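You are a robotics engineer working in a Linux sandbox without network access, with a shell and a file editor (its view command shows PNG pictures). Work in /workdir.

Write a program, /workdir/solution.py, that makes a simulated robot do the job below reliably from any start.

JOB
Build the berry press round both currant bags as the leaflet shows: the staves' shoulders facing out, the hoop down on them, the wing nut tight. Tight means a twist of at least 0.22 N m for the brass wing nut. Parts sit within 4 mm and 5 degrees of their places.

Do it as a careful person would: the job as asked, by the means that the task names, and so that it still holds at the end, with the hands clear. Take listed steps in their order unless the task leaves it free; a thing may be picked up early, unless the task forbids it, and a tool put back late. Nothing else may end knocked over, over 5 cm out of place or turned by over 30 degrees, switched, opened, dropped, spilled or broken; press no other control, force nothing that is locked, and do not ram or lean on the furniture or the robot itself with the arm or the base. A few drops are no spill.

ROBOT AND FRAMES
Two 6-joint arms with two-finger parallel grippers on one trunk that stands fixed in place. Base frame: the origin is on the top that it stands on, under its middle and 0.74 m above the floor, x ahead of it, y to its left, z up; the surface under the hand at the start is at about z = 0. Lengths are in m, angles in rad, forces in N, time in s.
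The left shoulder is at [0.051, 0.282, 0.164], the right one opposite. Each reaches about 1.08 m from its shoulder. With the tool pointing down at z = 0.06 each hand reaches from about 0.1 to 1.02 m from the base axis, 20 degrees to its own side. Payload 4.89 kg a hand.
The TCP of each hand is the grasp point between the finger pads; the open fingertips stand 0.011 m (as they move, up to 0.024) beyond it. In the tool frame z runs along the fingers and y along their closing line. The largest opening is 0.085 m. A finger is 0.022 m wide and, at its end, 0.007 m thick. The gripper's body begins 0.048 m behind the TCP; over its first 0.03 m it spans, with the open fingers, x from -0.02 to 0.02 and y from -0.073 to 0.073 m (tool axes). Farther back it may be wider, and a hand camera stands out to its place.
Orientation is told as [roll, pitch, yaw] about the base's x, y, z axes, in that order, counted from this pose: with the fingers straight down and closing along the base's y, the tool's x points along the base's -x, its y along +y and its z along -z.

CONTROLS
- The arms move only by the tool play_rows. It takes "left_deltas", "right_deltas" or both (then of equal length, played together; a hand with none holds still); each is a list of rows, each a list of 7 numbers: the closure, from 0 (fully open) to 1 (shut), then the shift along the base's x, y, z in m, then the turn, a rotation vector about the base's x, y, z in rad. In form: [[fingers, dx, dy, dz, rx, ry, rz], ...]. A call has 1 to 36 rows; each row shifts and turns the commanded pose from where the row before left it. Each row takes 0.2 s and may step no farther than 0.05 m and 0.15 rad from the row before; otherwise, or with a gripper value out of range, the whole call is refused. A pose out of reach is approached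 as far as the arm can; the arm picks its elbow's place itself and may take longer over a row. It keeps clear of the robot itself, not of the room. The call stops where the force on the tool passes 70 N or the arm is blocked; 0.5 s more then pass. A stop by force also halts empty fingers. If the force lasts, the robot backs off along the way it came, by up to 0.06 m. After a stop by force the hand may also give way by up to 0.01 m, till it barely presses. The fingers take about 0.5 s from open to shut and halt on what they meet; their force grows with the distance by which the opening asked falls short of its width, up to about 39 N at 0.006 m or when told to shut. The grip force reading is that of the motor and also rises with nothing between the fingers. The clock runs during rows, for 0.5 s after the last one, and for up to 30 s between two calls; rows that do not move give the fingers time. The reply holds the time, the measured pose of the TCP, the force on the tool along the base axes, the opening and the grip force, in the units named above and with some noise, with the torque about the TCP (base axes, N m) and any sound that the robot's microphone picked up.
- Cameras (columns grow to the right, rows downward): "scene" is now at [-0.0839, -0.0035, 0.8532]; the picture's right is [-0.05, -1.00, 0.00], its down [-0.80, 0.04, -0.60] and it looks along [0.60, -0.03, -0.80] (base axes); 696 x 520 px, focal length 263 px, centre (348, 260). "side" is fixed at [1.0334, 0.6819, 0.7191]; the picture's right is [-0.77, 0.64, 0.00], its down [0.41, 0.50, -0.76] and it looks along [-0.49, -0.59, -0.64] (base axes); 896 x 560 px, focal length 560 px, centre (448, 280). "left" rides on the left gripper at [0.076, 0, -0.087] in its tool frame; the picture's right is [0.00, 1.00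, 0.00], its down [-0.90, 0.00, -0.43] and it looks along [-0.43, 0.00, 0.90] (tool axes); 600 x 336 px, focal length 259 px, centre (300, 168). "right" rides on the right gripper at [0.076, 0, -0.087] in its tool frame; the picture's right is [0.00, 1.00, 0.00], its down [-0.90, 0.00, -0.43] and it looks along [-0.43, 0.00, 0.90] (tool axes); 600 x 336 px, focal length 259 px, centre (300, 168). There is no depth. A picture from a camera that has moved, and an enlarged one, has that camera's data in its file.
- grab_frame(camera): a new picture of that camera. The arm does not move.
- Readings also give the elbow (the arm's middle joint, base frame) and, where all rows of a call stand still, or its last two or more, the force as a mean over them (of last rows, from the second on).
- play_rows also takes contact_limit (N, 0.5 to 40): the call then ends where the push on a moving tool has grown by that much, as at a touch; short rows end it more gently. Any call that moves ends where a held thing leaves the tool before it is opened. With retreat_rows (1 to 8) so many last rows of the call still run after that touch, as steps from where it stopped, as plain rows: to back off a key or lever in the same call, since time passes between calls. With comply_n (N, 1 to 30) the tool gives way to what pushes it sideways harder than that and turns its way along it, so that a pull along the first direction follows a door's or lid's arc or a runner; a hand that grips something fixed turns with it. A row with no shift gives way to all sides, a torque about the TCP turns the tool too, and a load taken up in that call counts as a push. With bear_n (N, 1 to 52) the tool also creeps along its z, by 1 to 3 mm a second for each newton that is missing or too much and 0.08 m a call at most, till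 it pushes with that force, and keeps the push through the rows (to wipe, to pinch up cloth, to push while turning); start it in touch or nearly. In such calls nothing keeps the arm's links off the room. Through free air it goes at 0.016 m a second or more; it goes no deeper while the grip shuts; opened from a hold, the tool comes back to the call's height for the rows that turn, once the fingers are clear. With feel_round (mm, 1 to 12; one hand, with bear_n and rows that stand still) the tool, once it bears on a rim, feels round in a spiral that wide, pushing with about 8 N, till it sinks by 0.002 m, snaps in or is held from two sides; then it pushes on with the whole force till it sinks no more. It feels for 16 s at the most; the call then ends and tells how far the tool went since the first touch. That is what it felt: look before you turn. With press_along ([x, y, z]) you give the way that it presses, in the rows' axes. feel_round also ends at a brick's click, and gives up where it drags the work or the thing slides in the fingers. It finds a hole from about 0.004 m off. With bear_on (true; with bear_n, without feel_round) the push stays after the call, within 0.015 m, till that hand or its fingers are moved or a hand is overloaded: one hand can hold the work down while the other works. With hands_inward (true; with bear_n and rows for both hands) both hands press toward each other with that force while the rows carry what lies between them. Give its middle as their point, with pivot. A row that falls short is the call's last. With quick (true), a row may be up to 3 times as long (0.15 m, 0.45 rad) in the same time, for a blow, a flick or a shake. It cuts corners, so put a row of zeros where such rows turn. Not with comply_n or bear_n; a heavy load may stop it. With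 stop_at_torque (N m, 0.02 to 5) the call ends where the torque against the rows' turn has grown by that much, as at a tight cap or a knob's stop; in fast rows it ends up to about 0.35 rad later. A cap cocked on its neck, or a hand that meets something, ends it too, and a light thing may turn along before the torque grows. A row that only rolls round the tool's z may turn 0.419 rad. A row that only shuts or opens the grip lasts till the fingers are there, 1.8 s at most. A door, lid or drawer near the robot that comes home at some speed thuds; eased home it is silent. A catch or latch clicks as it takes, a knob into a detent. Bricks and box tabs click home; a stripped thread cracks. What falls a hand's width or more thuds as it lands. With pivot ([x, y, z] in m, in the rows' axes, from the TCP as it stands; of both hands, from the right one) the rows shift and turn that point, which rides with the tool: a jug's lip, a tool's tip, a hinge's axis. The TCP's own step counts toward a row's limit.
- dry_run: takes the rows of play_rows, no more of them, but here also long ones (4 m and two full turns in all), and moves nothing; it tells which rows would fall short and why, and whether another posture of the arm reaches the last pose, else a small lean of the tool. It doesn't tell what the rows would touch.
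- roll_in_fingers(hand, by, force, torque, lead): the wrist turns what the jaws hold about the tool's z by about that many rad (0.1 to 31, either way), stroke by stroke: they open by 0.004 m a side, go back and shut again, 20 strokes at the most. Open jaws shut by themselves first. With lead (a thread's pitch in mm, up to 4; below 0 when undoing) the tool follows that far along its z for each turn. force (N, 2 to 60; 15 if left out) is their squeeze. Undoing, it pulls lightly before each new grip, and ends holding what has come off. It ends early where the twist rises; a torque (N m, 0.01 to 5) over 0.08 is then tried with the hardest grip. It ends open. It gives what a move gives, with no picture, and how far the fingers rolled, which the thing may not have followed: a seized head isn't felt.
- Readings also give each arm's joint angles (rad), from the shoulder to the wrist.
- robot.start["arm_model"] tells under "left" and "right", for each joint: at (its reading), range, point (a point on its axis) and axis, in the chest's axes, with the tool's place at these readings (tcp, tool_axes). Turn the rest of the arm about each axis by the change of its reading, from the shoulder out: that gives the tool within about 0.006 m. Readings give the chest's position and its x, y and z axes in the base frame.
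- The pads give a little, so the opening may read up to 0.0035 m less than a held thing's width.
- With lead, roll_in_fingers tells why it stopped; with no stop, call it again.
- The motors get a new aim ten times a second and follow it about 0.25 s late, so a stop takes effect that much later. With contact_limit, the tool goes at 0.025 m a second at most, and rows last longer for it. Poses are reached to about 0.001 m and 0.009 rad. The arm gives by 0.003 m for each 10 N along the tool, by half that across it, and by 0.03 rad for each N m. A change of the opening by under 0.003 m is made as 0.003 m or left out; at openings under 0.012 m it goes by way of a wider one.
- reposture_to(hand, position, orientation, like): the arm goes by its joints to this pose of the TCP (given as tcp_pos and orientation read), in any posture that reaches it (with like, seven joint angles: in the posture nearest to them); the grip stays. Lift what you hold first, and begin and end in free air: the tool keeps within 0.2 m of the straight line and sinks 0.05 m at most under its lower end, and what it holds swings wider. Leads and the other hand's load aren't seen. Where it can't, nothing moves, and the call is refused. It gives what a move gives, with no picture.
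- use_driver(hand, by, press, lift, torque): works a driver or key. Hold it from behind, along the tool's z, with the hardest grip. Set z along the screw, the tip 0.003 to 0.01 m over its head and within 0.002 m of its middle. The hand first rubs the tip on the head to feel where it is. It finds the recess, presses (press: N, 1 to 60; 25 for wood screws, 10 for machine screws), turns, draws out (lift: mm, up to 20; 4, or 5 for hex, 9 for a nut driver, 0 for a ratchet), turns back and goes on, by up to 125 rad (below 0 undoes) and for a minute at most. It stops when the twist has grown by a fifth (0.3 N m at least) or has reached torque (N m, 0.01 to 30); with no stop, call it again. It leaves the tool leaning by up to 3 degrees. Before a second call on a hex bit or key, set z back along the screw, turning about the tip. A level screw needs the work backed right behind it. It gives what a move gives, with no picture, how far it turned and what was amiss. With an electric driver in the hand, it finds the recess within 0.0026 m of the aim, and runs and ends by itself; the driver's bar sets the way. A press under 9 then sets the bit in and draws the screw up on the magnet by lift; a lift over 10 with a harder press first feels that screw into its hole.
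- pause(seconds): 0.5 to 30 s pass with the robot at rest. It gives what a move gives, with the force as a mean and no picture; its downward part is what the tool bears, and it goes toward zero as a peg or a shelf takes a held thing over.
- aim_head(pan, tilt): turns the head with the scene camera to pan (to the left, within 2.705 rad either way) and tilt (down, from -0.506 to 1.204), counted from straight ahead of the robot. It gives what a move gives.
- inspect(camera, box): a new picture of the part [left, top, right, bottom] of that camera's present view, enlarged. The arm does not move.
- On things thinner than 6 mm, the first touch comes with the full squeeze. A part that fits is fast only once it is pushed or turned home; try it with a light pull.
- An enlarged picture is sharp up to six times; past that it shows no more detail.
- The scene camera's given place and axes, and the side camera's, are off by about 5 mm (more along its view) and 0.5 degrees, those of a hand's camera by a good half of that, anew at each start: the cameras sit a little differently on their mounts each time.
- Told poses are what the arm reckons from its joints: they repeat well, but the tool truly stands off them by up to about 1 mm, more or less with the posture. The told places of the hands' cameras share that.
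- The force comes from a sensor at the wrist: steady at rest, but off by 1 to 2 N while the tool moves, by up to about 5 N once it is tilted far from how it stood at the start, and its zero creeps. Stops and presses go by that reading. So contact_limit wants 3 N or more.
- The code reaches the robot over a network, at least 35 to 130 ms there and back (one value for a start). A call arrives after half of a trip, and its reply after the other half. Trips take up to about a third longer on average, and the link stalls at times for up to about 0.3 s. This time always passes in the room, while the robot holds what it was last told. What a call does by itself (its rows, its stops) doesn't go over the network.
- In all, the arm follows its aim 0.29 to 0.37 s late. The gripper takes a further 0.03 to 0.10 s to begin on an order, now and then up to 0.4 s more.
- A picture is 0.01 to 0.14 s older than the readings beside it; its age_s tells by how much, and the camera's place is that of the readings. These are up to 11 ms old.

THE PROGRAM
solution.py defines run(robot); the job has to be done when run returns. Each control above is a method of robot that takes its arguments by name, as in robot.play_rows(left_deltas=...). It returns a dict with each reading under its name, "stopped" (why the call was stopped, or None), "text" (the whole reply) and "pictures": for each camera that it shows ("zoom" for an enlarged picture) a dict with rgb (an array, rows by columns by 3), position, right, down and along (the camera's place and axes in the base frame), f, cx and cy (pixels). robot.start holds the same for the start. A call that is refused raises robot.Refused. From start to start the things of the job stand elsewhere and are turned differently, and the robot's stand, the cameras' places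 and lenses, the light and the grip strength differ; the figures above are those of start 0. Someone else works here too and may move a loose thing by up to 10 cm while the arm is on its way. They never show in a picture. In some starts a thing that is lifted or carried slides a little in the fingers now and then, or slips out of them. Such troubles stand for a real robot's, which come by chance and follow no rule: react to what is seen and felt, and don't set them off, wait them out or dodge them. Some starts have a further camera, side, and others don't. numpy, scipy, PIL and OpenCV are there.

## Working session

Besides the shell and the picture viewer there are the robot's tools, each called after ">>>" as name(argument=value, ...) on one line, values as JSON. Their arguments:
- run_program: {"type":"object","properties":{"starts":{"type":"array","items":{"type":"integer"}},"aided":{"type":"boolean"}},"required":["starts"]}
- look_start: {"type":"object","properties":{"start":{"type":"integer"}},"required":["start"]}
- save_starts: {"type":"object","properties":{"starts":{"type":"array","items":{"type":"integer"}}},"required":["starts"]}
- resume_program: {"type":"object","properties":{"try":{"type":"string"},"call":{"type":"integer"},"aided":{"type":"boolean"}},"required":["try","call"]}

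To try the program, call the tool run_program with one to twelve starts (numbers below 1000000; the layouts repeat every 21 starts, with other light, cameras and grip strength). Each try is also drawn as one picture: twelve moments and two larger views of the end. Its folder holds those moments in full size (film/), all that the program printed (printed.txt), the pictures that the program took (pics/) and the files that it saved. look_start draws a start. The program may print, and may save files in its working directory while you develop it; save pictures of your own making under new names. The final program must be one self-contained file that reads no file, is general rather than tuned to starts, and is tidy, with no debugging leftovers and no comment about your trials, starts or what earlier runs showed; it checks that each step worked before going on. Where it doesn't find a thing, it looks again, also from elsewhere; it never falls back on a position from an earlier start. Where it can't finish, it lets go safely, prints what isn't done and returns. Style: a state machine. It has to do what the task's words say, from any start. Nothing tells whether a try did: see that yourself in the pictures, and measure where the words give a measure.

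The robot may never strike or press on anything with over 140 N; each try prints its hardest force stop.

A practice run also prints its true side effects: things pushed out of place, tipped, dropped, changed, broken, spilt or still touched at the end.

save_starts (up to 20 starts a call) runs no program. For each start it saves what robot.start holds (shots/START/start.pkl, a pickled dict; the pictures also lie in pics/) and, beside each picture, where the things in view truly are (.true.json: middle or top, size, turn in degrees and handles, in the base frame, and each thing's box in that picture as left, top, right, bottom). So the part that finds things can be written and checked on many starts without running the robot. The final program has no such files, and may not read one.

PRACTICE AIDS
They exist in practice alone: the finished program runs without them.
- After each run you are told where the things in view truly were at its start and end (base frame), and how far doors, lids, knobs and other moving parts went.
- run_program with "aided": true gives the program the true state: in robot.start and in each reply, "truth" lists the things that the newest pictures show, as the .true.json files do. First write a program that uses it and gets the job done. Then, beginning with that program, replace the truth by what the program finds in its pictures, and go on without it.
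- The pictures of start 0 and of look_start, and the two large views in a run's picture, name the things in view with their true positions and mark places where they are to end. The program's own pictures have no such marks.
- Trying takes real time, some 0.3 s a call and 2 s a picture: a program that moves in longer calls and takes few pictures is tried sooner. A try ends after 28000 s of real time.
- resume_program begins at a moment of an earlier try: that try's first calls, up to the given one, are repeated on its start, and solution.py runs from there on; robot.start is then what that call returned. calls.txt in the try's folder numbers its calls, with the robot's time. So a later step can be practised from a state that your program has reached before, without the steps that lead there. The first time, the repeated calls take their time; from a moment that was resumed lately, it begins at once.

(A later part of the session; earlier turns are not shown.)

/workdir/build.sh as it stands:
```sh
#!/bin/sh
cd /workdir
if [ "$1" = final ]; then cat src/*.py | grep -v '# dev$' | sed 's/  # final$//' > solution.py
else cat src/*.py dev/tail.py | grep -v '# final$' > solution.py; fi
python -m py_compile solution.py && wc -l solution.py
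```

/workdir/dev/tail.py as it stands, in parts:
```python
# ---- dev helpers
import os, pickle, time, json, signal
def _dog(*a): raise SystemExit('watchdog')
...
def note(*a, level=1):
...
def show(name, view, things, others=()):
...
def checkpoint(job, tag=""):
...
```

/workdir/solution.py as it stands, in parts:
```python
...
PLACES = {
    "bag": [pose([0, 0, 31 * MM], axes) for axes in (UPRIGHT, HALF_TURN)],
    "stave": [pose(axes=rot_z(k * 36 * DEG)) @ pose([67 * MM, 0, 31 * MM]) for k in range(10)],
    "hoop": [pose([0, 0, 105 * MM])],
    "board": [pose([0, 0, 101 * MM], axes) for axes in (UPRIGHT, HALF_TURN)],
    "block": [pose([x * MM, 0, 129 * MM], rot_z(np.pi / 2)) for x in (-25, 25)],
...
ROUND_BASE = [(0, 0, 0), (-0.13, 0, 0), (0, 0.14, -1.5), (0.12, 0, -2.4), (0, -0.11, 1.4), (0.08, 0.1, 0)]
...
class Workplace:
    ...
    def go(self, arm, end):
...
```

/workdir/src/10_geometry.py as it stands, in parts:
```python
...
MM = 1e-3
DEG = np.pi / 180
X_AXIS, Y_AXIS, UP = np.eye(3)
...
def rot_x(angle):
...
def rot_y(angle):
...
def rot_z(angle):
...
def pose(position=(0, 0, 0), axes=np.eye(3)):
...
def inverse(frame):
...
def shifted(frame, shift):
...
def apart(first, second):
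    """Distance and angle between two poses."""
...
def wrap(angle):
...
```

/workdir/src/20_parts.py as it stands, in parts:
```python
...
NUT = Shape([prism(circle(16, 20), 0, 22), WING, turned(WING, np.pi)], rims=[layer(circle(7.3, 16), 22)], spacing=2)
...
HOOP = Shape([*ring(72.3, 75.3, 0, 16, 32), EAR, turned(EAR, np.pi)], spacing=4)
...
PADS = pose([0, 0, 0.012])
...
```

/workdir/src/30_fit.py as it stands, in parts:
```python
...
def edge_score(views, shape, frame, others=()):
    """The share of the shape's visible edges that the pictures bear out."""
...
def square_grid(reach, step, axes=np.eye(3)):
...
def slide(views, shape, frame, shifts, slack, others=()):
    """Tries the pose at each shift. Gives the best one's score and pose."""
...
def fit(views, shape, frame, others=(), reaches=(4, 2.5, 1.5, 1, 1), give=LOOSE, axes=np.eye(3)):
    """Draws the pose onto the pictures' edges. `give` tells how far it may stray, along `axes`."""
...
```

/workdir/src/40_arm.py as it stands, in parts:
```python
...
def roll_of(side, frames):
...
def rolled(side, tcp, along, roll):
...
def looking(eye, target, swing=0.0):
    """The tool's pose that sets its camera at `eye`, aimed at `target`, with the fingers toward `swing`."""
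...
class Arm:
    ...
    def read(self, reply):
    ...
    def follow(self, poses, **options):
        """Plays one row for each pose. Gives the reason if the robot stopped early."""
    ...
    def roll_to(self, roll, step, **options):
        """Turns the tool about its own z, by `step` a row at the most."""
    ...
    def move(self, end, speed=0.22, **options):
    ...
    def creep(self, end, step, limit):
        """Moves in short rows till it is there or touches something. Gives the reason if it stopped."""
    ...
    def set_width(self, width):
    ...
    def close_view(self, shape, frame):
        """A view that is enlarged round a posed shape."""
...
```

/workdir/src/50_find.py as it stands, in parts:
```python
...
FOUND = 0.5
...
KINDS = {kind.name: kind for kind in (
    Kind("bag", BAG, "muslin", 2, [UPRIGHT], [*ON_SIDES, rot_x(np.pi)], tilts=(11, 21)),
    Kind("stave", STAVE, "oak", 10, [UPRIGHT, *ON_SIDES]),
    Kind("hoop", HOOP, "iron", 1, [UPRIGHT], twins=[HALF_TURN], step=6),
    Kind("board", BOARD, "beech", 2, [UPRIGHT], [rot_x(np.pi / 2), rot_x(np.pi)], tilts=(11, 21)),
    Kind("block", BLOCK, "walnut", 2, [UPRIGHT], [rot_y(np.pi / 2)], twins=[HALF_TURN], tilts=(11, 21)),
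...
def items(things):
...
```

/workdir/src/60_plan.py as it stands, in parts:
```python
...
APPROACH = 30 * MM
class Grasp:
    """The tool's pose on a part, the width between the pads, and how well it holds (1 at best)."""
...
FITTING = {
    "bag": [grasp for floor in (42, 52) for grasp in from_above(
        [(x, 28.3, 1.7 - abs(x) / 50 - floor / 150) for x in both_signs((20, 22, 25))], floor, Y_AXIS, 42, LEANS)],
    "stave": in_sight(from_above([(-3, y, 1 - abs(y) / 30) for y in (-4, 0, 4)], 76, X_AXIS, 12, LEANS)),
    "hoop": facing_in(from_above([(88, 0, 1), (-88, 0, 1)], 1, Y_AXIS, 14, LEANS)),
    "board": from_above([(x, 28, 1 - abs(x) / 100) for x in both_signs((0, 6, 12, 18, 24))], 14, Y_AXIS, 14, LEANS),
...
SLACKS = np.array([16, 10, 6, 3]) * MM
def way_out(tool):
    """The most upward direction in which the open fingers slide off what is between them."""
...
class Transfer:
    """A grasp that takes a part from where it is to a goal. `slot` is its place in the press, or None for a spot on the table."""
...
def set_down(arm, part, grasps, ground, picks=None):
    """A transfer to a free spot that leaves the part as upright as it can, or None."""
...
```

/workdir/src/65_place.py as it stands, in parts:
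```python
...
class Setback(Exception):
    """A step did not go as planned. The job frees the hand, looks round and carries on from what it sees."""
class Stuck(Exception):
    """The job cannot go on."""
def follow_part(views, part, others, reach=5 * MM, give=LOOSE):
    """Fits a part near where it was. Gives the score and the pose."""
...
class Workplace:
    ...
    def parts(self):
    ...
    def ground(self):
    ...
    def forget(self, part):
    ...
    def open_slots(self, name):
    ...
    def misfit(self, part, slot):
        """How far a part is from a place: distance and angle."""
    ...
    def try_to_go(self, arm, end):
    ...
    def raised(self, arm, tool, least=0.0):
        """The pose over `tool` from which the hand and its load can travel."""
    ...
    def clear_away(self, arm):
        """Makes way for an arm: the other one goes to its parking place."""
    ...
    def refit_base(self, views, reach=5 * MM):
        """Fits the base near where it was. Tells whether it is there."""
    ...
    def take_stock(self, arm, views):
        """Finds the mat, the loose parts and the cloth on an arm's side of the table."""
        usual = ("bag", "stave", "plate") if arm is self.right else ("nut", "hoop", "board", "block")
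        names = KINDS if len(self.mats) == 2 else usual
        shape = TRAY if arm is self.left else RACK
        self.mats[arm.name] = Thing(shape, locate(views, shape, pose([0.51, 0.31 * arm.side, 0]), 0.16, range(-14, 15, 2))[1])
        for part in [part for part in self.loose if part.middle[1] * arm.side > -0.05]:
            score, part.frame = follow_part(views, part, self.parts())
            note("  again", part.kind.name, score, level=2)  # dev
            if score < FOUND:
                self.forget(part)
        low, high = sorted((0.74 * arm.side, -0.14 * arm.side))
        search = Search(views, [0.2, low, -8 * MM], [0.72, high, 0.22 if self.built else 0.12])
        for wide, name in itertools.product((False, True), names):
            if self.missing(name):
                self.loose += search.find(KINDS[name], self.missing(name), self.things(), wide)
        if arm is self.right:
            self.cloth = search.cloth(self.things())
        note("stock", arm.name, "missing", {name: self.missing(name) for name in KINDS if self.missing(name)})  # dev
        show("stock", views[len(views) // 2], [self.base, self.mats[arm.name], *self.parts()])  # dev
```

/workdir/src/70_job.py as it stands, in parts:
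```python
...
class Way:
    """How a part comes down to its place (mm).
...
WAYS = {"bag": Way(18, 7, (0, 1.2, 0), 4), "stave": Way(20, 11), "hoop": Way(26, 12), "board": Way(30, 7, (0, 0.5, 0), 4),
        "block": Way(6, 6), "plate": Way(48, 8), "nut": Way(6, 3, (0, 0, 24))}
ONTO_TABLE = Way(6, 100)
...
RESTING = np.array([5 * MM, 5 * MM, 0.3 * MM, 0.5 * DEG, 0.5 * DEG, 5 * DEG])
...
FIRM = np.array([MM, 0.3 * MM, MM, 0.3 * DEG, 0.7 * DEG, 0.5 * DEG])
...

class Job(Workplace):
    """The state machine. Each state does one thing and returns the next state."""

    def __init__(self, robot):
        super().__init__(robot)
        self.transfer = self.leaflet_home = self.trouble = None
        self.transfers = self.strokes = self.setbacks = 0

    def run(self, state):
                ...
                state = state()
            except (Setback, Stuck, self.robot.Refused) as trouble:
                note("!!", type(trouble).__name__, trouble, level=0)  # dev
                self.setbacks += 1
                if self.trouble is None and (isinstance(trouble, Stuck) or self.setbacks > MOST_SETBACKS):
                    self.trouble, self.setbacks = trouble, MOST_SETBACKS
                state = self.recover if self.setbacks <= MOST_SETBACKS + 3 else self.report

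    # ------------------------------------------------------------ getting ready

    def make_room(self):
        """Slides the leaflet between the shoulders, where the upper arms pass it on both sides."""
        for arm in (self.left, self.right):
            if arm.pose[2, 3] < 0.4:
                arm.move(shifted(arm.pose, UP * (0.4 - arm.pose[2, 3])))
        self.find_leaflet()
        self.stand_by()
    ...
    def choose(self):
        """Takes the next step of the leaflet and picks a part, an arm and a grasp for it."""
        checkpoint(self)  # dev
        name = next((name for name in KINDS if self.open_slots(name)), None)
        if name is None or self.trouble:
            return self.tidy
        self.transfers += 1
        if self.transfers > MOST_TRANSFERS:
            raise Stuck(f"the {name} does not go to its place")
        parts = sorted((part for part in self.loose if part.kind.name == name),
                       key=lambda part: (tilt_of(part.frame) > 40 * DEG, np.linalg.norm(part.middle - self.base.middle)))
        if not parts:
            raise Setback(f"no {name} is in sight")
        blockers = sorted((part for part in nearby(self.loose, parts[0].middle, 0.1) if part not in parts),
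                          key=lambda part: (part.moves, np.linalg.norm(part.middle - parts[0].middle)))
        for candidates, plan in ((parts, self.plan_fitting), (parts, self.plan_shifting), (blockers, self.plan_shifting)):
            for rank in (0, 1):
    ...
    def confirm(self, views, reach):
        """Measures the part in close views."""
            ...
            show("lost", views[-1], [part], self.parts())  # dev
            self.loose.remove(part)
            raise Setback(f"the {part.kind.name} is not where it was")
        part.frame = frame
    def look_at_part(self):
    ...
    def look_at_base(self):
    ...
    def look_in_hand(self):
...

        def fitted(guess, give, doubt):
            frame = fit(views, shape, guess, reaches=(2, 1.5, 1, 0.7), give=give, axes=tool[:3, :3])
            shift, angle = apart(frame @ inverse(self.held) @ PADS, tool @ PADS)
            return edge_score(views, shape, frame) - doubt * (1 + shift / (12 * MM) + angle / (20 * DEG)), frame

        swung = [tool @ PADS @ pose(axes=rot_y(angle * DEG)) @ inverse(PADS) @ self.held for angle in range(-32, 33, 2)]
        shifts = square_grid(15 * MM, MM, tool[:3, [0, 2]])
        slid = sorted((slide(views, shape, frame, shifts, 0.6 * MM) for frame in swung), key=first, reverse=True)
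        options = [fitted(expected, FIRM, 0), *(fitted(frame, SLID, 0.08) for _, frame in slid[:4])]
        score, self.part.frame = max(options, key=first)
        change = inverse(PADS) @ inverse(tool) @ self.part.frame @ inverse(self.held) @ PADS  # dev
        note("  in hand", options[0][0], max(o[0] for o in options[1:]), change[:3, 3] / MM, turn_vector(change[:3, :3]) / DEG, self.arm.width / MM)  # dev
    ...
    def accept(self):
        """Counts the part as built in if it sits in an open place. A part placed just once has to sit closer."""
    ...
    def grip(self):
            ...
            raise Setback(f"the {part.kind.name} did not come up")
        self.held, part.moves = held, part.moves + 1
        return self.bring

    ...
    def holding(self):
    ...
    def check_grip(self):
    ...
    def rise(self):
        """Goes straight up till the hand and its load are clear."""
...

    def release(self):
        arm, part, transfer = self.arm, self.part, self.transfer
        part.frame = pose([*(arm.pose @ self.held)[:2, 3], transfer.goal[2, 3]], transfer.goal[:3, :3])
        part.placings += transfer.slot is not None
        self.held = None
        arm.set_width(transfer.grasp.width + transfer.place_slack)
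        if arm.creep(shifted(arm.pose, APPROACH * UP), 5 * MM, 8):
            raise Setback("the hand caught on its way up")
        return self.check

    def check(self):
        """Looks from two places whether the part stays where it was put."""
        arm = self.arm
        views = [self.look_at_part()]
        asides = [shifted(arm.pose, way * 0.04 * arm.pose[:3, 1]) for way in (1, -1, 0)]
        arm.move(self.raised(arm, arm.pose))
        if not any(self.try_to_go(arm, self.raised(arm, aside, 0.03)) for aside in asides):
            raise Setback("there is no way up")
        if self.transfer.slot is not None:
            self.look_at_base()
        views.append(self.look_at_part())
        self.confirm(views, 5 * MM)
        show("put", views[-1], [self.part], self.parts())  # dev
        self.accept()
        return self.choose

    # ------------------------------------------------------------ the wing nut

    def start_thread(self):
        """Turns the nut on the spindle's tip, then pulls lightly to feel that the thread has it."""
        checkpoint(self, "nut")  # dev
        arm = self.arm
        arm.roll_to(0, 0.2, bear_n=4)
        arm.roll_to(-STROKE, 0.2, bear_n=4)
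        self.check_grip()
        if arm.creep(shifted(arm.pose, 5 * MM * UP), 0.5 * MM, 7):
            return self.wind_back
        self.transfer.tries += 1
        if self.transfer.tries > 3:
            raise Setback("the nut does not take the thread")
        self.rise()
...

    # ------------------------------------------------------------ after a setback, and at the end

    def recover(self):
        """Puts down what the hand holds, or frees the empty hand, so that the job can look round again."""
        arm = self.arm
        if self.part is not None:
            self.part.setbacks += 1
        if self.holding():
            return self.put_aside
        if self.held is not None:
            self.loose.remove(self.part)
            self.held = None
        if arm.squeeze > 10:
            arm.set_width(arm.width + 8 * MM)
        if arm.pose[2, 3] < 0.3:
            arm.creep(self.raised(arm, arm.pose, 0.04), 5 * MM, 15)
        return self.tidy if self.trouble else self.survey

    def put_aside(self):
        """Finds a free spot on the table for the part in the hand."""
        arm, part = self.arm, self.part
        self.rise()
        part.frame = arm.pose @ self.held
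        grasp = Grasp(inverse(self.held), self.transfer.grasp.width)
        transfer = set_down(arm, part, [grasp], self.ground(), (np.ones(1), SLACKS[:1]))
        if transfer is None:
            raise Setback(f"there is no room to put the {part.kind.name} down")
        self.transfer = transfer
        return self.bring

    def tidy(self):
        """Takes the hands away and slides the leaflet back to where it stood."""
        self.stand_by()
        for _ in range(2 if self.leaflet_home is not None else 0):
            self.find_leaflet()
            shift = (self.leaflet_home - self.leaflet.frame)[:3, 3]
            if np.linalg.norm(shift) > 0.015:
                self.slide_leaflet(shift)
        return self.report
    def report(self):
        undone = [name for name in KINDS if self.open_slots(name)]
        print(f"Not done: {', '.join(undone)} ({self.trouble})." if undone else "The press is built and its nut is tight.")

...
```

```bash
cd /workdir; python - <<'EOF'
def sub(path, old, new, count=1):
    s = open(path).read()
    assert s.count(old) >= 1, (path, old)
    open(path, 'w').write(s.replace(old, new, count))
def between(path, start, end, new):
    s = open(path).read()
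    a = s.index(start); b = s.index(end, a)
    open(path, 'w').write(s[:a] + new + s[b:])
J = 'src/70_job.py'
sub(J, '''"nut": Way(6, 3, (0, 0, 24))}''', '''"nut": Way(22, 8, (0, 0, 11))}''')
between(J, 'FIRM = ', 'class Job(', '''FIRM = np.array([MM, 1.5 * MM, MM, 2 * DEG, 0.7 * DEG, 3 * DEG])
SLID = np.array([2 * MM, MM, 2 * MM, 2 * DEG, 5 * DEG, 2 * DEG])

STROKE = 2.9
HUB_FLATS = np.array([-36, 0, 36, 144, 180, 216]) * DEG
SNUG, TIGHT = 0.25, 0.4
MOST_TRANSFERS, MOST_STROKES, MOST_SETBACKS = 90, 40, 25


''')
between(J, '''        self.transfer = self.leaflet_home''', '''    # ------------------------------------------------------------ getting ready''', '''        self.transfer = self.way_back = self.leaflet_home = self.trouble = None
        self.transfers = self.strokes = self.setbacks = self.refuges = 0
        self.idle_twist, self.tight = 0.0, False

    def run(self, state):
        while state:
            try:
                state = state()
            except Exception as trouble:
                note("!!", type(trouble).__name__, trouble, level=0)  # dev
                if not isinstance(trouble, (Setback, Stuck)): note(traceback.format_exc(), level=0)  # dev
                self.setbacks += 1
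                if self.trouble is None and (isinstance(trouble, Stuck) or self.setbacks > MOST_SETBACKS):
                    self.trouble, self.setbacks = trouble, MOST_SETBACKS
                state = self.recover if self.setbacks <= MOST_SETBACKS + 5 else self.report

''')
sub(J, '''        if name is None or self.trouble:
            return self.tidy
''', '''        if self.tight or self.trouble:
            return self.tidy
        if name is None:
            return self.return_to_nut
''')
sub(J, '''            self.loose.remove(part)
            raise Setback(f"the {part.kind.name} is not where it was")''', '''            self.forget(part)
            raise Setback(f"the {part.kind.name} is not where it was")''')
between(J, '''        def fitted(guess, give, doubt):''', '''        score, self.part.frame = max(options''', '''        def fitted(guess, give, doubt):
            frame = fit(views, shape, guess, reaches=(3, 2, 1.5, 1, 0.7), give=give, axes=tool[:3, :3])
            shift, angle = apart(frame @ inverse(self.held) @ PADS, tool @ PADS)
            return edge_score(views, shape, frame) - doubt * (1 + shift / (20 * MM) + angle / (30 * DEG)), frame

        swung = [tool @ PADS @ pose(axes=rot_y(swing * DEG) @ rot_x(lean * DEG)) @ inverse(PADS) @ self.held
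                 for swing in range(-30, 31, 3) for lean in range(-4, 5, 2)]
        shifts = square_grid(16.5 * MM, 1.5 * MM, tool[:3, [0, 2]])
        slid = sorted((slide(views, shape, frame, shifts, 0.8 * MM) for frame in swung), key=first, reverse=True)
        options = [fitted(expected, FIRM, 0), *(fitted(frame, SLID, 0.05) for _, frame in slid[:6])]
''')
sub(J, '''                self.loose.remove(part)
                self.built[part.kind.name, slot] = part''', '''                self.forget(part)
                self.built[part.kind.name, slot] = part''')
sub(J, '''        self.held, part.moves = held, part.moves + 1
''', '''        self.held, self.refuges, part.moves = held, 0, part.moves + 1
        self.way_back = Transfer(grasp, 0, part.frame, self.transfer.pick_slack, 0)
''')
between(J, '''    def release(self):''', '''    # ------------------------------------------------------------ after a setback''', '''    def release(self):
        arm, part, transfer = self.arm, self.part, self.transfer
        part.frame = pose([*(arm.pose @ self.held)[:2, 3], transfer.goal[2, 3]], transfer.goal[:3, :3])
        part.placings += transfer.slot is not None
        self.held = None
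        arm.set_width(transfer.grasp.width + transfer.place_slack)
        if arm.creep(shifted(arm.pose, APPROACH * way_out(arm.pose)), 5 * MM, 8):
            raise Setback("the hand caught on its way up")
        return self.check

    def check(self):
        """Looks from two places whether the part stays where it was put."""
        arm = self.arm
        views = [self.look_at_part()]
        asides = [shifted(arm.pose, way * 0.04 * arm.pose[:3, 1]) for way in (1, -1, 0)]
        arm.move(self.raised(arm, arm.pose))
        any(self.try_to_go(arm, self.raised(arm, aside, 0.03)) for aside in asides)
        if self.transfer.slot is not None:
            self.look_at_base()
        views.append(self.look_at_part())
        self.confirm(views, 5 * MM)
        show("put", views[-1], [self.part], self.parts())  # dev
        self.accept()
        return self.choose

    # ------------------------------------------------------------ the wing nut

    def start_thread(self):
        """Turns the nut on the thread's first turn, then pulls lightly to feel that the thread has it."""
        checkpoint(self, "nut")  # dev
        arm = self.arm
        arm.roll_to(-STROKE, 0.25, bear_n=4)
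        self.check_grip()
        if arm.creep(shifted(arm.pose, 5 * MM * UP), 0.5 * MM, 7):
            self.check_grip()
            self.forget(self.part)
            self.built["nut", 0] = self.part
            return self.wind_back
        self.transfer.tries += 1
        if self.transfer.tries > 3:
            raise Setback("the nut does not take the thread")
        self.rise()
        return self.bring

    def on_hub(self):
        """The tool's pose on two flats of the nut's hub, clear of its wings, that leaves the longest stroke."""
        arm, square = self.arm, self.part.frame @ FITTING["nut"][0].frame
        rolls = wrap(roll_of(arm.side, square) + HUB_FLATS)
        return rolled(arm.side, square[:3, 3], -UP, rolls[rolls < STROKE].max())

    def leave_nut(self):
        arm = self.arm
        self.part.frame, self.held = arm.pose @ self.held, None
        arm.set_width(0.046)
        arm.move(shifted(arm.pose, 0.04 * UP))

    def wind_back(self):
        """Lets go of the nut and passes back over its wings."""
        self.leave_nut()
        self.arm.roll_to(roll_of(self.arm.side, self.on_hub()), 0.4)
        return self.take_nut

    def return_to_nut(self):
        self.part = self.built["nut", 0]
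        self.clear_away(self.arm)
        self.go(self.arm, shifted(self.on_hub(), 0.04 * UP))
        self.arm.set_width(0.046)
        return self.take_nut

    def take_nut(self):
        arm, nut = self.arm, self.part
        self.strokes += 1
        if self.strokes > MOST_STROKES:
            raise Stuck("the nut does not come tight")
        views = [self.look_at_part()]
        nut.frame = max((slide(views, NUT, nut.frame @ pose(axes=rot_z(angle * DEG)), square_grid(3 * MM, MM), 0.8 * MM)
                         for angle in range(-90, 90, 3)), key=first)[1]
        self.confirm(views, 2 * MM)
        show("nut", views[0], [nut], self.parts())  # dev
        tool = self.on_hub()
        arm.move(shifted(tool, 0.04 * UP), 0.05)
        self.idle_twist = arm.torque[2]
        if arm.creep(tool, 5 * MM, 8):
            raise Setback("the fingers met the nut")
        arm.set_width(0)
        if abs(arm.width - FITTING["nut"][0].width) > 3.5 * MM:
            raise Setback("the fingers did not close on the nut's hub")
        self.held = inverse(arm.pose) @ nut.frame
        return self.turn_nut

    def over_seat(self):
        return (self.arm.pose @ self.held)[2, 3] - PLACES["nut"][0][2, 3]

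    def turn_nut(self):
        """One stroke, slower near the seat, till the nut is snug."""
        arm = self.arm
        for _ in range(3):
            stopped = arm.roll_to(-STROKE, 0.16 if self.over_seat() < 2.5 * MM else 0.35, bear_n=3, stop_at_torque=SNUG)
            note("  stroke", self.strokes, (arm.pose @ self.held)[:3, 3] / MM, arm.roll, arm.force, arm.torque, arm.width / MM, bool(stopped))  # dev
            if stopped and self.over_seat() < 4 * MM:
                checkpoint(self, "tight")  # dev
                return self.tighten
            if arm.roll < 0.1 - STROKE:
                break
        return self.wind_back

    def twist(self):
        """The mean torque with which the nut resists."""
        readings = []
        for _ in range(5):
            self.arm.follow([self.arm.pose])
            readings.append(self.arm.torque[2])
        note("  twist", self.arm.roll, np.array(readings), self.idle_twist, self.over_seat() / MM, self.arm.width / MM, self.arm.force)  # dev
        return np.mean(readings) - self.idle_twist

    def tighten(self):
        """Turns the nut in small steps till it resists with well over the torque asked for."""
        arm, twist = self.arm, 0.0
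        while arm.roll > 0.05 - STROKE and self.strokes < MOST_STROKES:
            self.strokes += 0.25
            arm.roll_to(max(arm.roll - np.clip(0.5 * (TIGHT + 0.06 - twist), 0.05, 0.16), -STROKE), 0.06)
            twist = self.twist()
            if twist > TIGHT:
                return self.inspect
            if twist < 0.06:
                return self.turn_nut
        return self.wind_back

    def inspect(self):
        """Lets go of the tight nut and looks whether the plate and the blocks have kept their places."""
        arm = self.arm
        self.leave_nut()
        self.tight = True
        above = self.base.frame[:3, 3] + 0.14 * UP
        views = [arm.close_view(HOOP, self.built["hoop", 0].frame) for x, y, swing in ROUND_BASE[1:3]
                 if self.try_to_go(arm, looking(above + [x, arm.side * y, 0.25], above, arm.side * swing))]
        self.refit_base(views)
        for (name, slot), part in self.built.items():
            if name in ("hoop", "board", "block", "plate"):
                score, part.frame = follow_part(views, part, self.parts(), 2.5 * MM, RESTING)
                distance, angle = self.misfit(part, slot)
                note("  final", name, slot, score, distance / MM, angle / DEG, level=0)  # dev
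                if score > FOUND and (distance > 4 * MM or angle > 5 * DEG):
                    self.trouble = Stuck(f"the {name} has left its place under the nut")
        show("final", views[-1], list(self.built.values()))  # dev
        return self.tidy

''')
between(J, '''    def recover(self):''', '''    def tidy(self):''', '''    def recover(self):
        """Puts down what the hand holds, or frees the empty hand, so that the job can look round again."""
        arm = self.arm
        if self.part is not None:
            self.part.setbacks += 1
        if self.holding() and self.part in self.loose:
            self.refuges += 1
            return self.put_aside if self.refuges < 4 else self.let_go
        if self.held is not None:
            self.forget(self.part)
            self.held = None
        if arm.squeeze > 10:
            arm.set_width(arm.width + 8 * MM)
        if arm.pose[2, 3] < 0.3:
            arm.creep(self.raised(arm, arm.pose, 0.04), 5 * MM, 15)
        return self.tidy if self.trouble or self.tight else self.survey

    def put_aside(self):
        """Takes the part in the hand to a free spot on the table, or else back to where it was."""
        arm, part = self.arm, self.part
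        self.rise()
        part.frame = arm.pose @ self.held
        grasp = Grasp(inverse(self.held), self.transfer.grasp.width)
        spot = set_down(arm, part, [grasp], self.ground(), (np.ones(1), SLACKS[:1])) if self.refuges != 2 else None
        self.transfer = spot or self.way_back
        return self.bring

    def let_go(self):
        """Sets the part down on whatever is under it."""
        arm = self.arm
        arm.creep(shifted(arm.pose, UP * (0.02 - arm.pose[2, 3])), 4 * MM, 5)
        self.forget(self.part)
        self.held = None
        return self.recover

''')
sub(J, '''        undone = [name for name in KINDS if self.open_slots(name)]
        print(f"Not done: {', '.join(undone)} ({self.trouble})." if undone else "The press is built and its nut is tight.")''',
'''        undone = [f"fitting the {name}" for name in KINDS if self.open_slots(name)] + ["tightening the nut"] * (not self.tight)
        if undone or self.trouble:
            print(f"Not done: {', '.join(undone) or 'the last check'} ({self.trouble}).")
        else:
            print("The press is built and its nut is tight.")''')
sub('dev/tail.py', 'import os, pickle, time, json, signal', 'import os, pickle, time, json, signal, traceback')
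EOF
./build.sh; python dev/names.py; sed -n 1,60p src/70_job.py | head -70
```

```text
2074 solution.py
unused globals ['SHOWN', 'json', 'run']
unused attrs ['__getattr__', 'persistent_id', 'persistent_load']
unknown attrs ['FULL', '__dict__']


# ---------------------------------------------------------------- the job

class Way:
    """How a part comes down to its place (mm).

    It passes the spindle's tip `aside` of its aim, goes slowly over the last `entry`, and is safe to
    let go once it is within `caught` of its seat.
    """

    def __init__(self, entry, caught, aim=(0, 0, 0), aside=0):
        self.entry, self.caught, self.aim, self.aside = entry * MM, caught * MM, pose(np.array(aim) * MM), aside * MM


WAYS = {"bag": Way(18, 7, (0, 1.2, 0), 4), "stave": Way(20, 11), "hoop": Way(26, 12), "board": Way(30, 7, (0, 0.5, 0), 4),
        "block": Way(6, 6), "plate": Way(48, 8), "nut": Way(22, 8, (0, 0, 11))}
ONTO_TABLE = Way(6, 100)
FEELERS = layer(circle(2 * MM, 6), 0)

RESTING = np.array([5 * MM, 5 * MM, 0.3 * MM, 0.5 * DEG, 0.5 * DEG, 5 * DEG])
MEASURED = np.array([5 * MM, 5 * MM, MM, 0.5 * DEG, 0.5 * DEG, 5 * DEG])
FIRM = np.array([MM, 1.5 * MM, MM, 2 * DEG, 0.7 * DEG, 3 * DEG])
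SLID = np.array([2 * MM, MM, 2 * MM, 2 * DEG, 5 * DEG, 2 * DEG])

STROKE = 2.9
HUB_FLATS = np.array([-36, 0, 36, 144, 180, 216]) * DEG
SNUG, TIGHT = 0.25, 0.4
MOST_TRANSFERS, MOST_STROKES, MOST_SETBACKS = 90, 40, 25


class Job(Workplace):
    """The state machine. Each state does one thing and returns the next state."""

    def __init__(self, robot):
        super().__init__(robot)
        self.transfer = self.way_back = self.leaflet_home = self.trouble = None
        self.transfers = self.strokes = self.setbacks = self.refuges = 0
        self.idle_twist, self.tight = 0.0, False

    def run(self, state):
        while state:
            try:
                state = state()
            except Exception as trouble:
                note("!!", type(trouble).__name__, trouble, level=0)  # dev
                if not isinstance(trouble, (Setback, Stuck)): note(traceback.format_exc(), level=0)  # dev
                self.setbacks += 1
                if self.trouble is None and (isinstance(trouble, Stuck) or self.setbacks > MOST_SETBACKS):
                    self.trouble, self.setbacks = trouble, MOST_SETBACKS
                state = self.recover if self.setbacks <= MOST_SETBACKS + 5 else self.report

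    # ------------------------------------------------------------ getting ready

    def make_room(self):
        """Slides the leaflet between the shoulders, where the upper arms pass it on both sides."""
        for arm in (self.left, self.right):
            if arm.pose[2, 3] < 0.4:
                arm.move(shifted(arm.pose, UP * (0.4 - arm.pose[2, 3])))
        self.find_leaflet()
```

```bash
cd /workdir; python - <<'EOF'
def sub(path, old, new, count=1):
    s = open(path).read()
    assert s.count(old) >= 1, (path, old)
    open(path, 'w').write(s.replace(old, new, count))
J = 'src/70_job.py'
sub(J, '''        arm, nut = self.arm, self.part
        self.strokes += 1
        if self.strokes > MOST_STROKES:
            raise Stuck("the nut does not come tight")
        views =''', '''        arm, nut = self.arm, self.part
        views =''')
sub(J, '''        arm = self.arm
        for _ in range(3):
            stopped = arm.roll_to(-STROKE, 0.16 if self.over_seat() < 2.5 * MM''', '''        arm = self.arm
        self.strokes += 1
        if self.strokes > MOST_STROKES:
            raise Stuck("the nut does not come tight")
        for _ in range(3):
            stopped = arm.roll_to(-STROKE, 0.165 if self.over_seat() < 3.5 * MM''')
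sub(J, '''        arm, twist = self.arm, 0.0
        while arm.roll > 0.05 - STROKE and self.strokes < MOST_STROKES:
            self.strokes += 0.25
''', '''        arm, twist = self.arm, TIGHT
        for _ in range(12):
            if arm.roll < 0.03 - STROKE:
                break
''')
EOF
./build.sh
```

```text
2075 solution.py
```

>>> run_program(starts=[0,1,2,3,13,14])

```text
start 0: the program ran to its end; ended at 1344 s after 700 calls; force stops 0; side effects: none; picture: runs/017_start0/film.png
truly, at the start (base frame, m): red press base middle [0.479, -0.011, 0.099], turned 94.0 degrees; oak press stave middle [0.419, -0.435, 0.056], turned -178.0 degrees; oak press stave middle [0.362, -0.423, 0.048], turned 153.0 degrees; oak press stave middle [0.416, -0.323, 0.056], turned -178.0 degrees; oak press stave middle [0.343, -0.256, 0.048], turned -91.0 degrees; oak press stave middle [0.346, -0.326, 0.048], turned 76.0 degrees; oak press stave middle [0.544, -0.44, 0.056], turned 60.0 degrees; oak press stave middle [0.53, -0.375, 0.056], turned -77.0 degrees; oak press stave middle [0.48, -0.321, 0.056], turned 2.0 degrees; oak press stave middle [0.345, -0.206, 0.048], turned 128.0 degrees; oak press stave middle [0.477, -0.209, 0.056], turned 2.0 degrees; muslin currant bag middle [0.557, -0.249, 0.043], turned 92.0 degrees; half-round press board middle [0.654, 0.365, 0.021], turned 74.0 degrees; dark press block middle [0.658, 0.461, 0.012], turned 81.0 degrees; muslin currant bag middle [0.637, -0.433, 0.043], turned -100.0 degrees; half-round press board middle [0.609, 0.233, 0.022], turned -90.0 degrees
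truly, at the end (base frame, m): red press base middle [0.479, -0.011, 0.099], turned 94.0 degrees; oak press stave middle [0.513, -0.063, 0.078], turned -50.0 degrees; oak press stave middle [0.434, -0.069, 0.078], turned -121.0 degrees; oak press stave middle [0.404, 0.004, 0.078], turned 166.0 degrees; oak press stave middle [0.531, 0.013, 0.078], turned 22.0 degrees; oak press stave middle [0.534, -0.028, 0.078], turned -14.0 degrees; oak press stave middle [0.474, -0.079, 0.078], turned -86.0 degrees; oak press stave middle [0.407, -0.038, 0.078], turned -158.0 degrees; oak press stave middle [0.426, 0.039, 0.078], turned 130.0 degrees; oak press stave middle [0.505, 0.045, 0.078], turned 58.0 degrees; oak press stave middle [0.464, 0.055, 0.078], turned 95.0 degrees; muslin currant bag middle [0.498, -0.009, 0.065], turned -85.0 degrees; half-round press board middle [0.437, -0.015, 0.114], turned 95.0 degrees; dark press block middle [0.469, 0.014, 0.14], turned 93.0 degrees; muslin currant bag middle [0.439, -0.013, 0.065], turned 93.0 degrees; half-round press board middle [0.502, -0.01, 0.114], turned -85.0 degrees
!! Setback the plate does not go down
  final hoop 0 0.778 0.54 0.333
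  final board 1 0.706 0.958 0.99
  final board 0 0.736 0.683 1.21
  final block 0 0.684 2.15 0.984
  final block 1 0.703 2 1.27
  final plate 0 0.785 1.1 0.134
The press is built and its nut is tight.

start 1: the program ran to its end; ended at 1582 s after 809 calls; force stops 0; side effects: none; picture: runs/017_start1/film.png
truly, at the start (base frame, m): red press base middle [0.451, -0.058, 0.099], turned 89.0 degrees; oak press stave middle [0.526, -0.476, 0.056], turned -51.0 degrees; oak press stave middle [0.641, -0.378, 0.056], turned -16.0 degrees; oak press stave middle [0.402, -0.355, 0.056], turned -180.0 degrees; oak press stave middle [0.402, -0.299, 0.056], turned -180.0 degrees; oak press stave middle [0.342, -0.315, 0.048], turned 109.0 degrees; oak press stave middle [0.6, -0.581, 0.009], turned 59.0 degrees; oak press stave middle [0.641, -0.447, 0.056], turned -120.0 degrees; oak press stave middle [0.467, -0.355, 0.056], turned 0.0 degrees; oak press stave middle [0.467, -0.299, 0.056], turned 0.0 degrees; oak press stave middle [0.345, -0.222, 0.048], turned 97.0 degrees; muslin currant bag middle [0.663, -0.198, 0.039], turned -5.0 degrees; half-round press board middle [0.595, 0.391, 0.022], turned -168.0 degrees; dark press block middle [0.467, 0.384, 0.02], turned 87.0 degrees; muslin currant bag middle [0.513, -0.333, 0.043], turned -87.0 degrees; half-round press board middle [0.648, 0.128, 0.021], turned 111.0 degrees
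truly, at the end (base frame, m): red press base middle [0.451, -0.058, 0.099], turned 89.0 degrees; oak press stave middle [0.505, -0.08, 0.078], turned -19.0 degrees; oak press stave middle [0.377, -0.078, 0.078], turned -162.0 degrees; oak press stave middle [0.505, -0.039, 0.078], turned 17.0 degrees; oak press stave middle [0.378, -0.036, 0.078], turned 161.0 degrees; oak press stave middle [0.44, -0.125, 0.078], turned -91.0 degrees; oak press stave middle [0.48, -0.113, 0.078], turned -55.0 degrees; oak press stave middle [0.401, -0.112, 0.078], turned -127.0 degrees; oak press stave middle [0.403, -0.004, 0.078], turned 126.0 degrees; oak press stave middle [0.482, -0.004, 0.078], turned 53.0 degrees; oak press stave middle [0.442, 0.009, 0.078], turned 90.0 degrees; muslin currant bag middle [0.412, -0.059, 0.065], turned 87.0 degrees; half-round press board middle [0.474, -0.057, 0.114], turned -91.0 degrees; dark press block middle [0.44, -0.084, 0.14], turned 89.0 degrees; muslin currant bag middle [0.471, -0.06, 0.065], turned -89.0 degrees; half-round press board middle [0.409, -0.058, 0.114], turned 89.0 degrees
!! Setback the stave did not come up
  final hoop 0 0.725 1.15 0.319
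  final board 1 0.686 1.73 0.225
  final board 0 0.627 0.517 0.689
  final block 0 0.569 1.07 1.04
  final block 1 0.735 1.29 0.852
  final plate 0 0.749 0.688 1.02
The press is built and its nut is tight.

start 2: the program ran to its end; ended at 1516 s after 1192 calls; force stops 0; side effects: none; picture: runs/017_start2/film.png
truly, at the start (base frame, m): red press base middle [0.509, 0.033, 0.099], turned 85.0 degrees; oak press stave middle [0.32, -0.366, 0.009], turned -7.0 degrees; oak press stave middle [0.528, -0.277, 0.056], turned -179.0 degrees; oak press stave middle [0.403, -0.251, 0.056], turned -180.0 degrees; oak press stave middle [0.329, -0.142, 0.015], turned 96.0 degrees; oak press stave middle [0.403, -0.139, 0.056], turned -180.0 degrees; oak press stave middle [0.529, -0.455, 0.009], turned 98.0 degrees; oak press stave middle [0.617, -0.147, 0.056], turned -19.0 degrees; oak press stave middle [0.346, -0.231, 0.048], turned -94.0 degrees; oak press stave middle [0.468, -0.195, 0.056], turned 0.0 degrees; oak press stave middle [0.468, -0.139, 0.056], turned 0.0 degrees; muslin currant bag middle [0.547, -0.181, 0.043], turned 90.0 degrees; half-round press board middle [0.623, 0.506, 0.019], turned 41.0 degrees; dark press block middle [0.43, 0.51, 0.018], turned 50.0 degrees; muslin currant bag middle [0.574, -0.346, 0.043], turned 9.0 degrees; half-round press board middle [0.662, 0.226, 0.02], turned -164.0 degrees
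truly, at the end (base frame, m): red press base middle [0.509, 0.033, 0.099], turned 85.0 degrees; oak press stave middle [0.493, -0.033, 0.078], turned -95.0 degrees; oak press stave middle [0.434, 0.018, 0.078], turned -166.0 degrees; oak press stave middle [0.564, 0.049, 0.078], turned 13.0 degrees; oak press stave middle [0.534, -0.024, 0.078], turned -59.0 degrees; oak press stave middle [0.464, 0.091, 0.078], turned 121.0 degrees; oak press stave middle [0.455, -0.017, 0.078], turned -130.0 degrees; oak press stave middle [0.543, 0.085, 0.078], turned 50.0 degrees; oak press stave middle [0.56, 0.008, 0.078], turned -22.0 degrees; oak press stave middle [0.437, 0.06, 0.078], turned 158.0 degrees; oak press stave middle [0.504, 0.101, 0.078], turned 85.0 degrees; muslin currant bag middle [0.47, 0.036, 0.065], turned 85.0 degrees; half-round press board middle [0.623, 0.506, 0.019], turned 41.0 degrees; dark press block middle [0.43, 0.51, 0.018], turned 50.0 degrees; muslin currant bag middle [0.53, 0.03, 0.065], turned -95.0 degrees; half-round press board middle [0.531, 0.031, 0.114], turned -95.0 degrees
!! Setback the stave is not where it was
!! Setback no board can be reached
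!! Setback no board can be reached
!! Setback no board can be reached
!! Setback no board can be reached
!! Setback no board can be reached
!! Setback no board can be reached
!! Setback no board can be reached
!! Setback no board can be reached
!! Setback no board can be reached
!! Setback no board can be reached
!! Setback no board can be reached
!! Setback no board can be reached
!! Setback no board can be reached
!! Setback no board can be reached
!! Setback no board can be reached
!! Setback no board can be reached
!! Setback no board can be reached
!! Setback no board can be reached
!! Setback no board can be reached
!! Setback no board can be reached
!! Setback no board can be reached
!! Setback no board can be reached
!! Setback no board can be reached
!! Setback no board can be reached
!! Setback no board can be reached
Not done: fitting the board, fitting the block, fitting the plate, fitting the nut, tightening the nut (no board can be reached).

start 3: the program ran to its end; ended at 1467 s after 758 calls; force stops 0; side effects: none; picture: runs/017_start3/film.png
truly, at the start (base frame, m): red press base middle [0.487, 0.082, 0.099], turned 93.0 degrees; oak press stave middle [0.305, -0.315, 0.009], turned -91.0 degrees; oak press stave middle [0.597, -0.07, 0.056], turned 24.0 degrees; oak press stave middle [0.402, -0.205, 0.056], turned 180.0 degrees; oak press stave middle [0.362, -0.091, 0.048], turned 170.0 degrees; oak press stave middle [0.3, -0.184, 0.009], turned 1.0 degrees; oak press stave middle [0.499, -0.253, 0.056], turned -79.0 degrees; oak press stave middle [0.607, -0.3, 0.056], turned -105.0 degrees; oak press stave middle [0.467, -0.205, 0.056], turned 0.0 degrees; oak press stave middle [0.402, -0.101, 0.056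], turned 2.0 degrees; oak press stave middle [0.35, -0.229, 0.048], turned -21.0 degrees; muslin currant bag middle [0.556, -0.156, 0.043], turned -91.0 degrees; half-round press board middle [0.637, 0.556, 0.022], turned 48.0 degrees; dark press block middle [0.465, 0.561, 0.018], turned -53.0 degrees; muslin currant bag middle [0.55, -0.275, 0.043], turned -90.0 degrees; half-round press board middle [0.623, 0.323, 0.022], turned -85.0 degrees
truly, at the end (base frame, m): red press base middle [0.487, 0.082, 0.099], turned 93.0 degrees; oak press stave middle [0.48, 0.015, 0.078], turned -87.0 degrees; oak press stave middle [0.474, 0.149, 0.078], turned 92.0 degrees; oak press stave middle [0.542, 0.064, 0.078], turned -15.0 degrees; oak press stave middle [0.54, 0.105, 0.078], turned 21.0 degrees; oak press stave middle [0.441, 0.025, 0.078], turned -123.0 degrees; oak press stave middle [0.415, 0.058, 0.078], turned -160.0 degrees; oak press stave middle [0.413, 0.099, 0.078], turned 165.0 degrees; oak press stave middle [0.435, 0.134, 0.078], turned 129.0 degrees; oak press stave middle [0.514, 0.137, 0.078], turned 56.0 degrees; oak press stave middle [0.519, 0.03, 0.078], turned -51.0 degrees; muslin currant bag middle [0.507, 0.084, 0.065], turned -88.0 degrees; half-round press board middle [0.51, 0.081, 0.114], turned -92.0 degrees; dark press block middle [0.481, 0.056, 0.14], turned 94.0 degrees; muslin currant bag middle [0.446, 0.081, 0.065], turned 93.0 degrees; half-round press board middle [0.445, 0.078, 0.114], turned 93.0 degrees
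!! Setback the bag has slid in the fingers
  final hoop 0 0.8 1.08 0.226
  final board 0 0.748 2.4 0.595
  final board 1 0.696 2.52 5.26
  final block 0 0.741 2.79 1.06
  final block 1 0.732 1.61 1.41
  final plate 0 0.802 0.217 1.82
Not done: the last check (the board has left its place under the nut).

start 13: the program ran to its end; ended at 3247 s after 2008 calls; force stops 0; side effects: none; picture: runs/017_start13/film.png
truly, at the start (base frame, m): red press base middle [0.472, 0.1, 0.099], turned 90.0 degrees; oak press stave middle [0.441, -0.435, 0.01], turned 164.0 degrees; oak press stave middle [0.469, -0.05, 0.048], turned 93.0 degrees; oak press stave middle [0.314, -0.231, 0.009], turned -63.0 degrees; oak press stave middle [0.402, -0.149, 0.056], turned -180.0 degrees; oak press stave middle [0.346, -0.092, 0.048], turned -175.0 degrees; oak press stave middle [0.595, -0.277, 0.056], turned 72.0 degrees; oak press stave middle [0.363, -0.025, 0.013], turned 90.0 degrees; oak press stave middle [0.434, -0.21, 0.056], turned -143.0 degrees; oak press stave middle [0.467, -0.149, 0.056], turned 0.0 degrees; oak press stave middle [0.347, -0.154, 0.048], turned 2.0 degrees; muslin currant bag middle [0.547, -0.112, 0.043], turned 48.0 degrees; half-round press board middle [0.659, 0.555, 0.018], turned -83.0 degrees; dark press block middle [0.491, 0.562, 0.019], turned 114.0 degrees; muslin currant bag middle [0.581, -0.364, 0.041], turned -50.0 degrees; half-round press board middle [0.654, 0.399, 0.02], turned -161.0 degrees
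truly, at the end (base frame, m): red press base middle [0.472, 0.1, 0.099], turned 90.0 degrees; oak press stave middle [0.531, -0.285, 0.017], turned 179.0 degrees; oak press stave middle [0.462, 0.167, 0.078], turned 90.0 degrees; oak press stave middle [0.462, 0.033, 0.078], turned -90.0 degrees; oak press stave middle [0.525, 0.121, 0.078], turned 18.0 degrees; oak press stave middle [0.501, 0.155, 0.078], turned 54.0 degrees; oak press stave middle [0.398, 0.08, 0.078], turned -161.0 degrees; oak press stave middle [0.422, 0.046, 0.078], turned -126.0 degrees; oak press stave middle [0.526, 0.08, 0.078], turned -18.0 degrees; oak press stave middle [0.423, 0.154, 0.078], turned 126.0 degrees; oak press stave middle [0.399, 0.12, 0.078], turned 162.0 degrees; muslin currant bag middle [0.492, 0.099, 0.065], turned -90.0 degrees; half-round press board middle [0.659, 0.555, 0.018], turned -83.0 degrees; dark press block middle [0.491, 0.562, 0.019], turned 114.0 degrees; muslin currant bag middle [0.432, 0.102, 0.065], turned 91.0 degrees; half-round press board middle [0.654, 0.399, 0.02], turned -161.0 degrees
!! Stuck the stave does not go to its place
Not done: fitting the stave, fitting the hoop, fitting the board, fitting the block, fitting the plate, fitting the nut, tightening the nut (the stave does not go to its place).

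start 14: the program ran to its end; ended at 1407 s after 1073 calls; force stops 0; side effects: none; picture: runs/017_start14/film.png
truly, at the start (base frame, m): red press base middle [0.509, -0.003, 0.099], turned 91.0 degrees; oak press stave middle [0.567, -0.532, 0.009], turned 66.0 degrees; oak press stave middle [0.313, -0.429, 0.009], turned -34.0 degrees; oak press stave middle [0.352, -0.319, 0.048], turned -130.0 degrees; oak press stave middle [0.355, -0.182, 0.048], turned -149.0 degrees; oak press stave middle [0.402, -0.193, 0.056], turned -180.0 degrees; oak press stave middle [0.505, -0.464, 0.048], turned 92.0 degrees; oak press stave middle [0.547, -0.288, 0.056], turned -172.0 degrees; oak press stave middle [0.467, -0.305, 0.056], turned 0.0 degrees; oak press stave middle [0.467, -0.249, 0.056], turned 0.0 degrees; oak press stave middle [0.467, -0.193, 0.056], turned 0.0 degrees; muslin currant bag middle [0.579, -0.181, 0.043], turned 147.0 degrees; half-round press board middle [0.636, 0.467, 0.02], turned -65.0 degrees; dark press block middle [0.515, 0.439, 0.02], turned -175.0 degrees; muslin currant bag middle [0.55, -0.375, 0.043], turned -90.0 degrees; half-round press board middle [0.648, 0.216, 0.022], turned -69.0 degrees
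truly, at the end (base frame, m): red press base middle [0.509, -0.003, 0.099], turned 91.0 degrees; oak press stave middle [0.46, -0.058, 0.078], turned -125.0 degrees; oak press stave middle [0.313, -0.429, 0.009], turned -34.0 degrees; oak press stave middle [0.435, -0.025, 0.078], turned -161.0 degrees; oak press stave middle [0.458, 0.05, 0.078], turned 127.0 degrees; oak press stave middle [0.537, 0.051, 0.078], turned 55.0 degrees; oak press stave middle [0.539, -0.057, 0.078], turned -53.0 degrees; oak press stave middle [0.435, 0.016, 0.078], turned 163.0 degrees; oak press stave middle [0.563, -0.024, 0.078], turned -17.0 degrees; oak press stave middle [0.562, 0.018, 0.078], turned 19.0 degrees; oak press stave middle [0.497, 0.064, 0.078], turned 91.0 degrees; muslin currant bag middle [0.528, -0.003, 0.065], turned -89.0 degrees; half-round press board middle [0.636, 0.467, 0.02], turned -65.0 degrees; dark press block middle [0.515, 0.439, 0.02], turned -175.0 degrees; muslin currant bag middle [0.468, -0.004, 0.065], turned 90.0 degrees; half-round press board middle [0.648, 0.216, 0.022], turned -69.0 degrees
!! Setback the right arm did not arrive: stopped in row 26 (right hand): the held thing left the tool; the commanded pose is now the measured one
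!! Setback the right arm did not arrive: stopped in row 21 (right hand): the held thing left the tool; the commanded pose is now the measured one
!! Setback the fingers did not close on the stave
!! Setback no stave can be reached
!! Setback no stave can be reached
!! Setback no stave can be reached
!! Setback no stave can be reached
!! Setback no stave can be reached
!! Setback no stave can be reached
!! Setback no stave can be reached
!! Setback no stave can be reached
!! Setback no stave can be reached
!! Setback no stave can be reached
!! Setback no stave can be reached
!! Setback no stave can be reached
!! Setback no stave can be reached
!! Setback no stave can be reached
!! Setback no stave can be reached
!! Setback no stave can be reached
!! Setback no stave can be reached
!! Setback no stave can be reached
!! Setback no stave can be reached
!! Setback no stave can be reached
!! Setback no stave can be reached
!! Setback no stave can be reached
!! Setback no stave can be reached
Not done: fitting the stave, fitting the hoop, fitting the board, fitting the block, fitting the plate, fitting the nut, tightening the nut (no stave can be reached).
```

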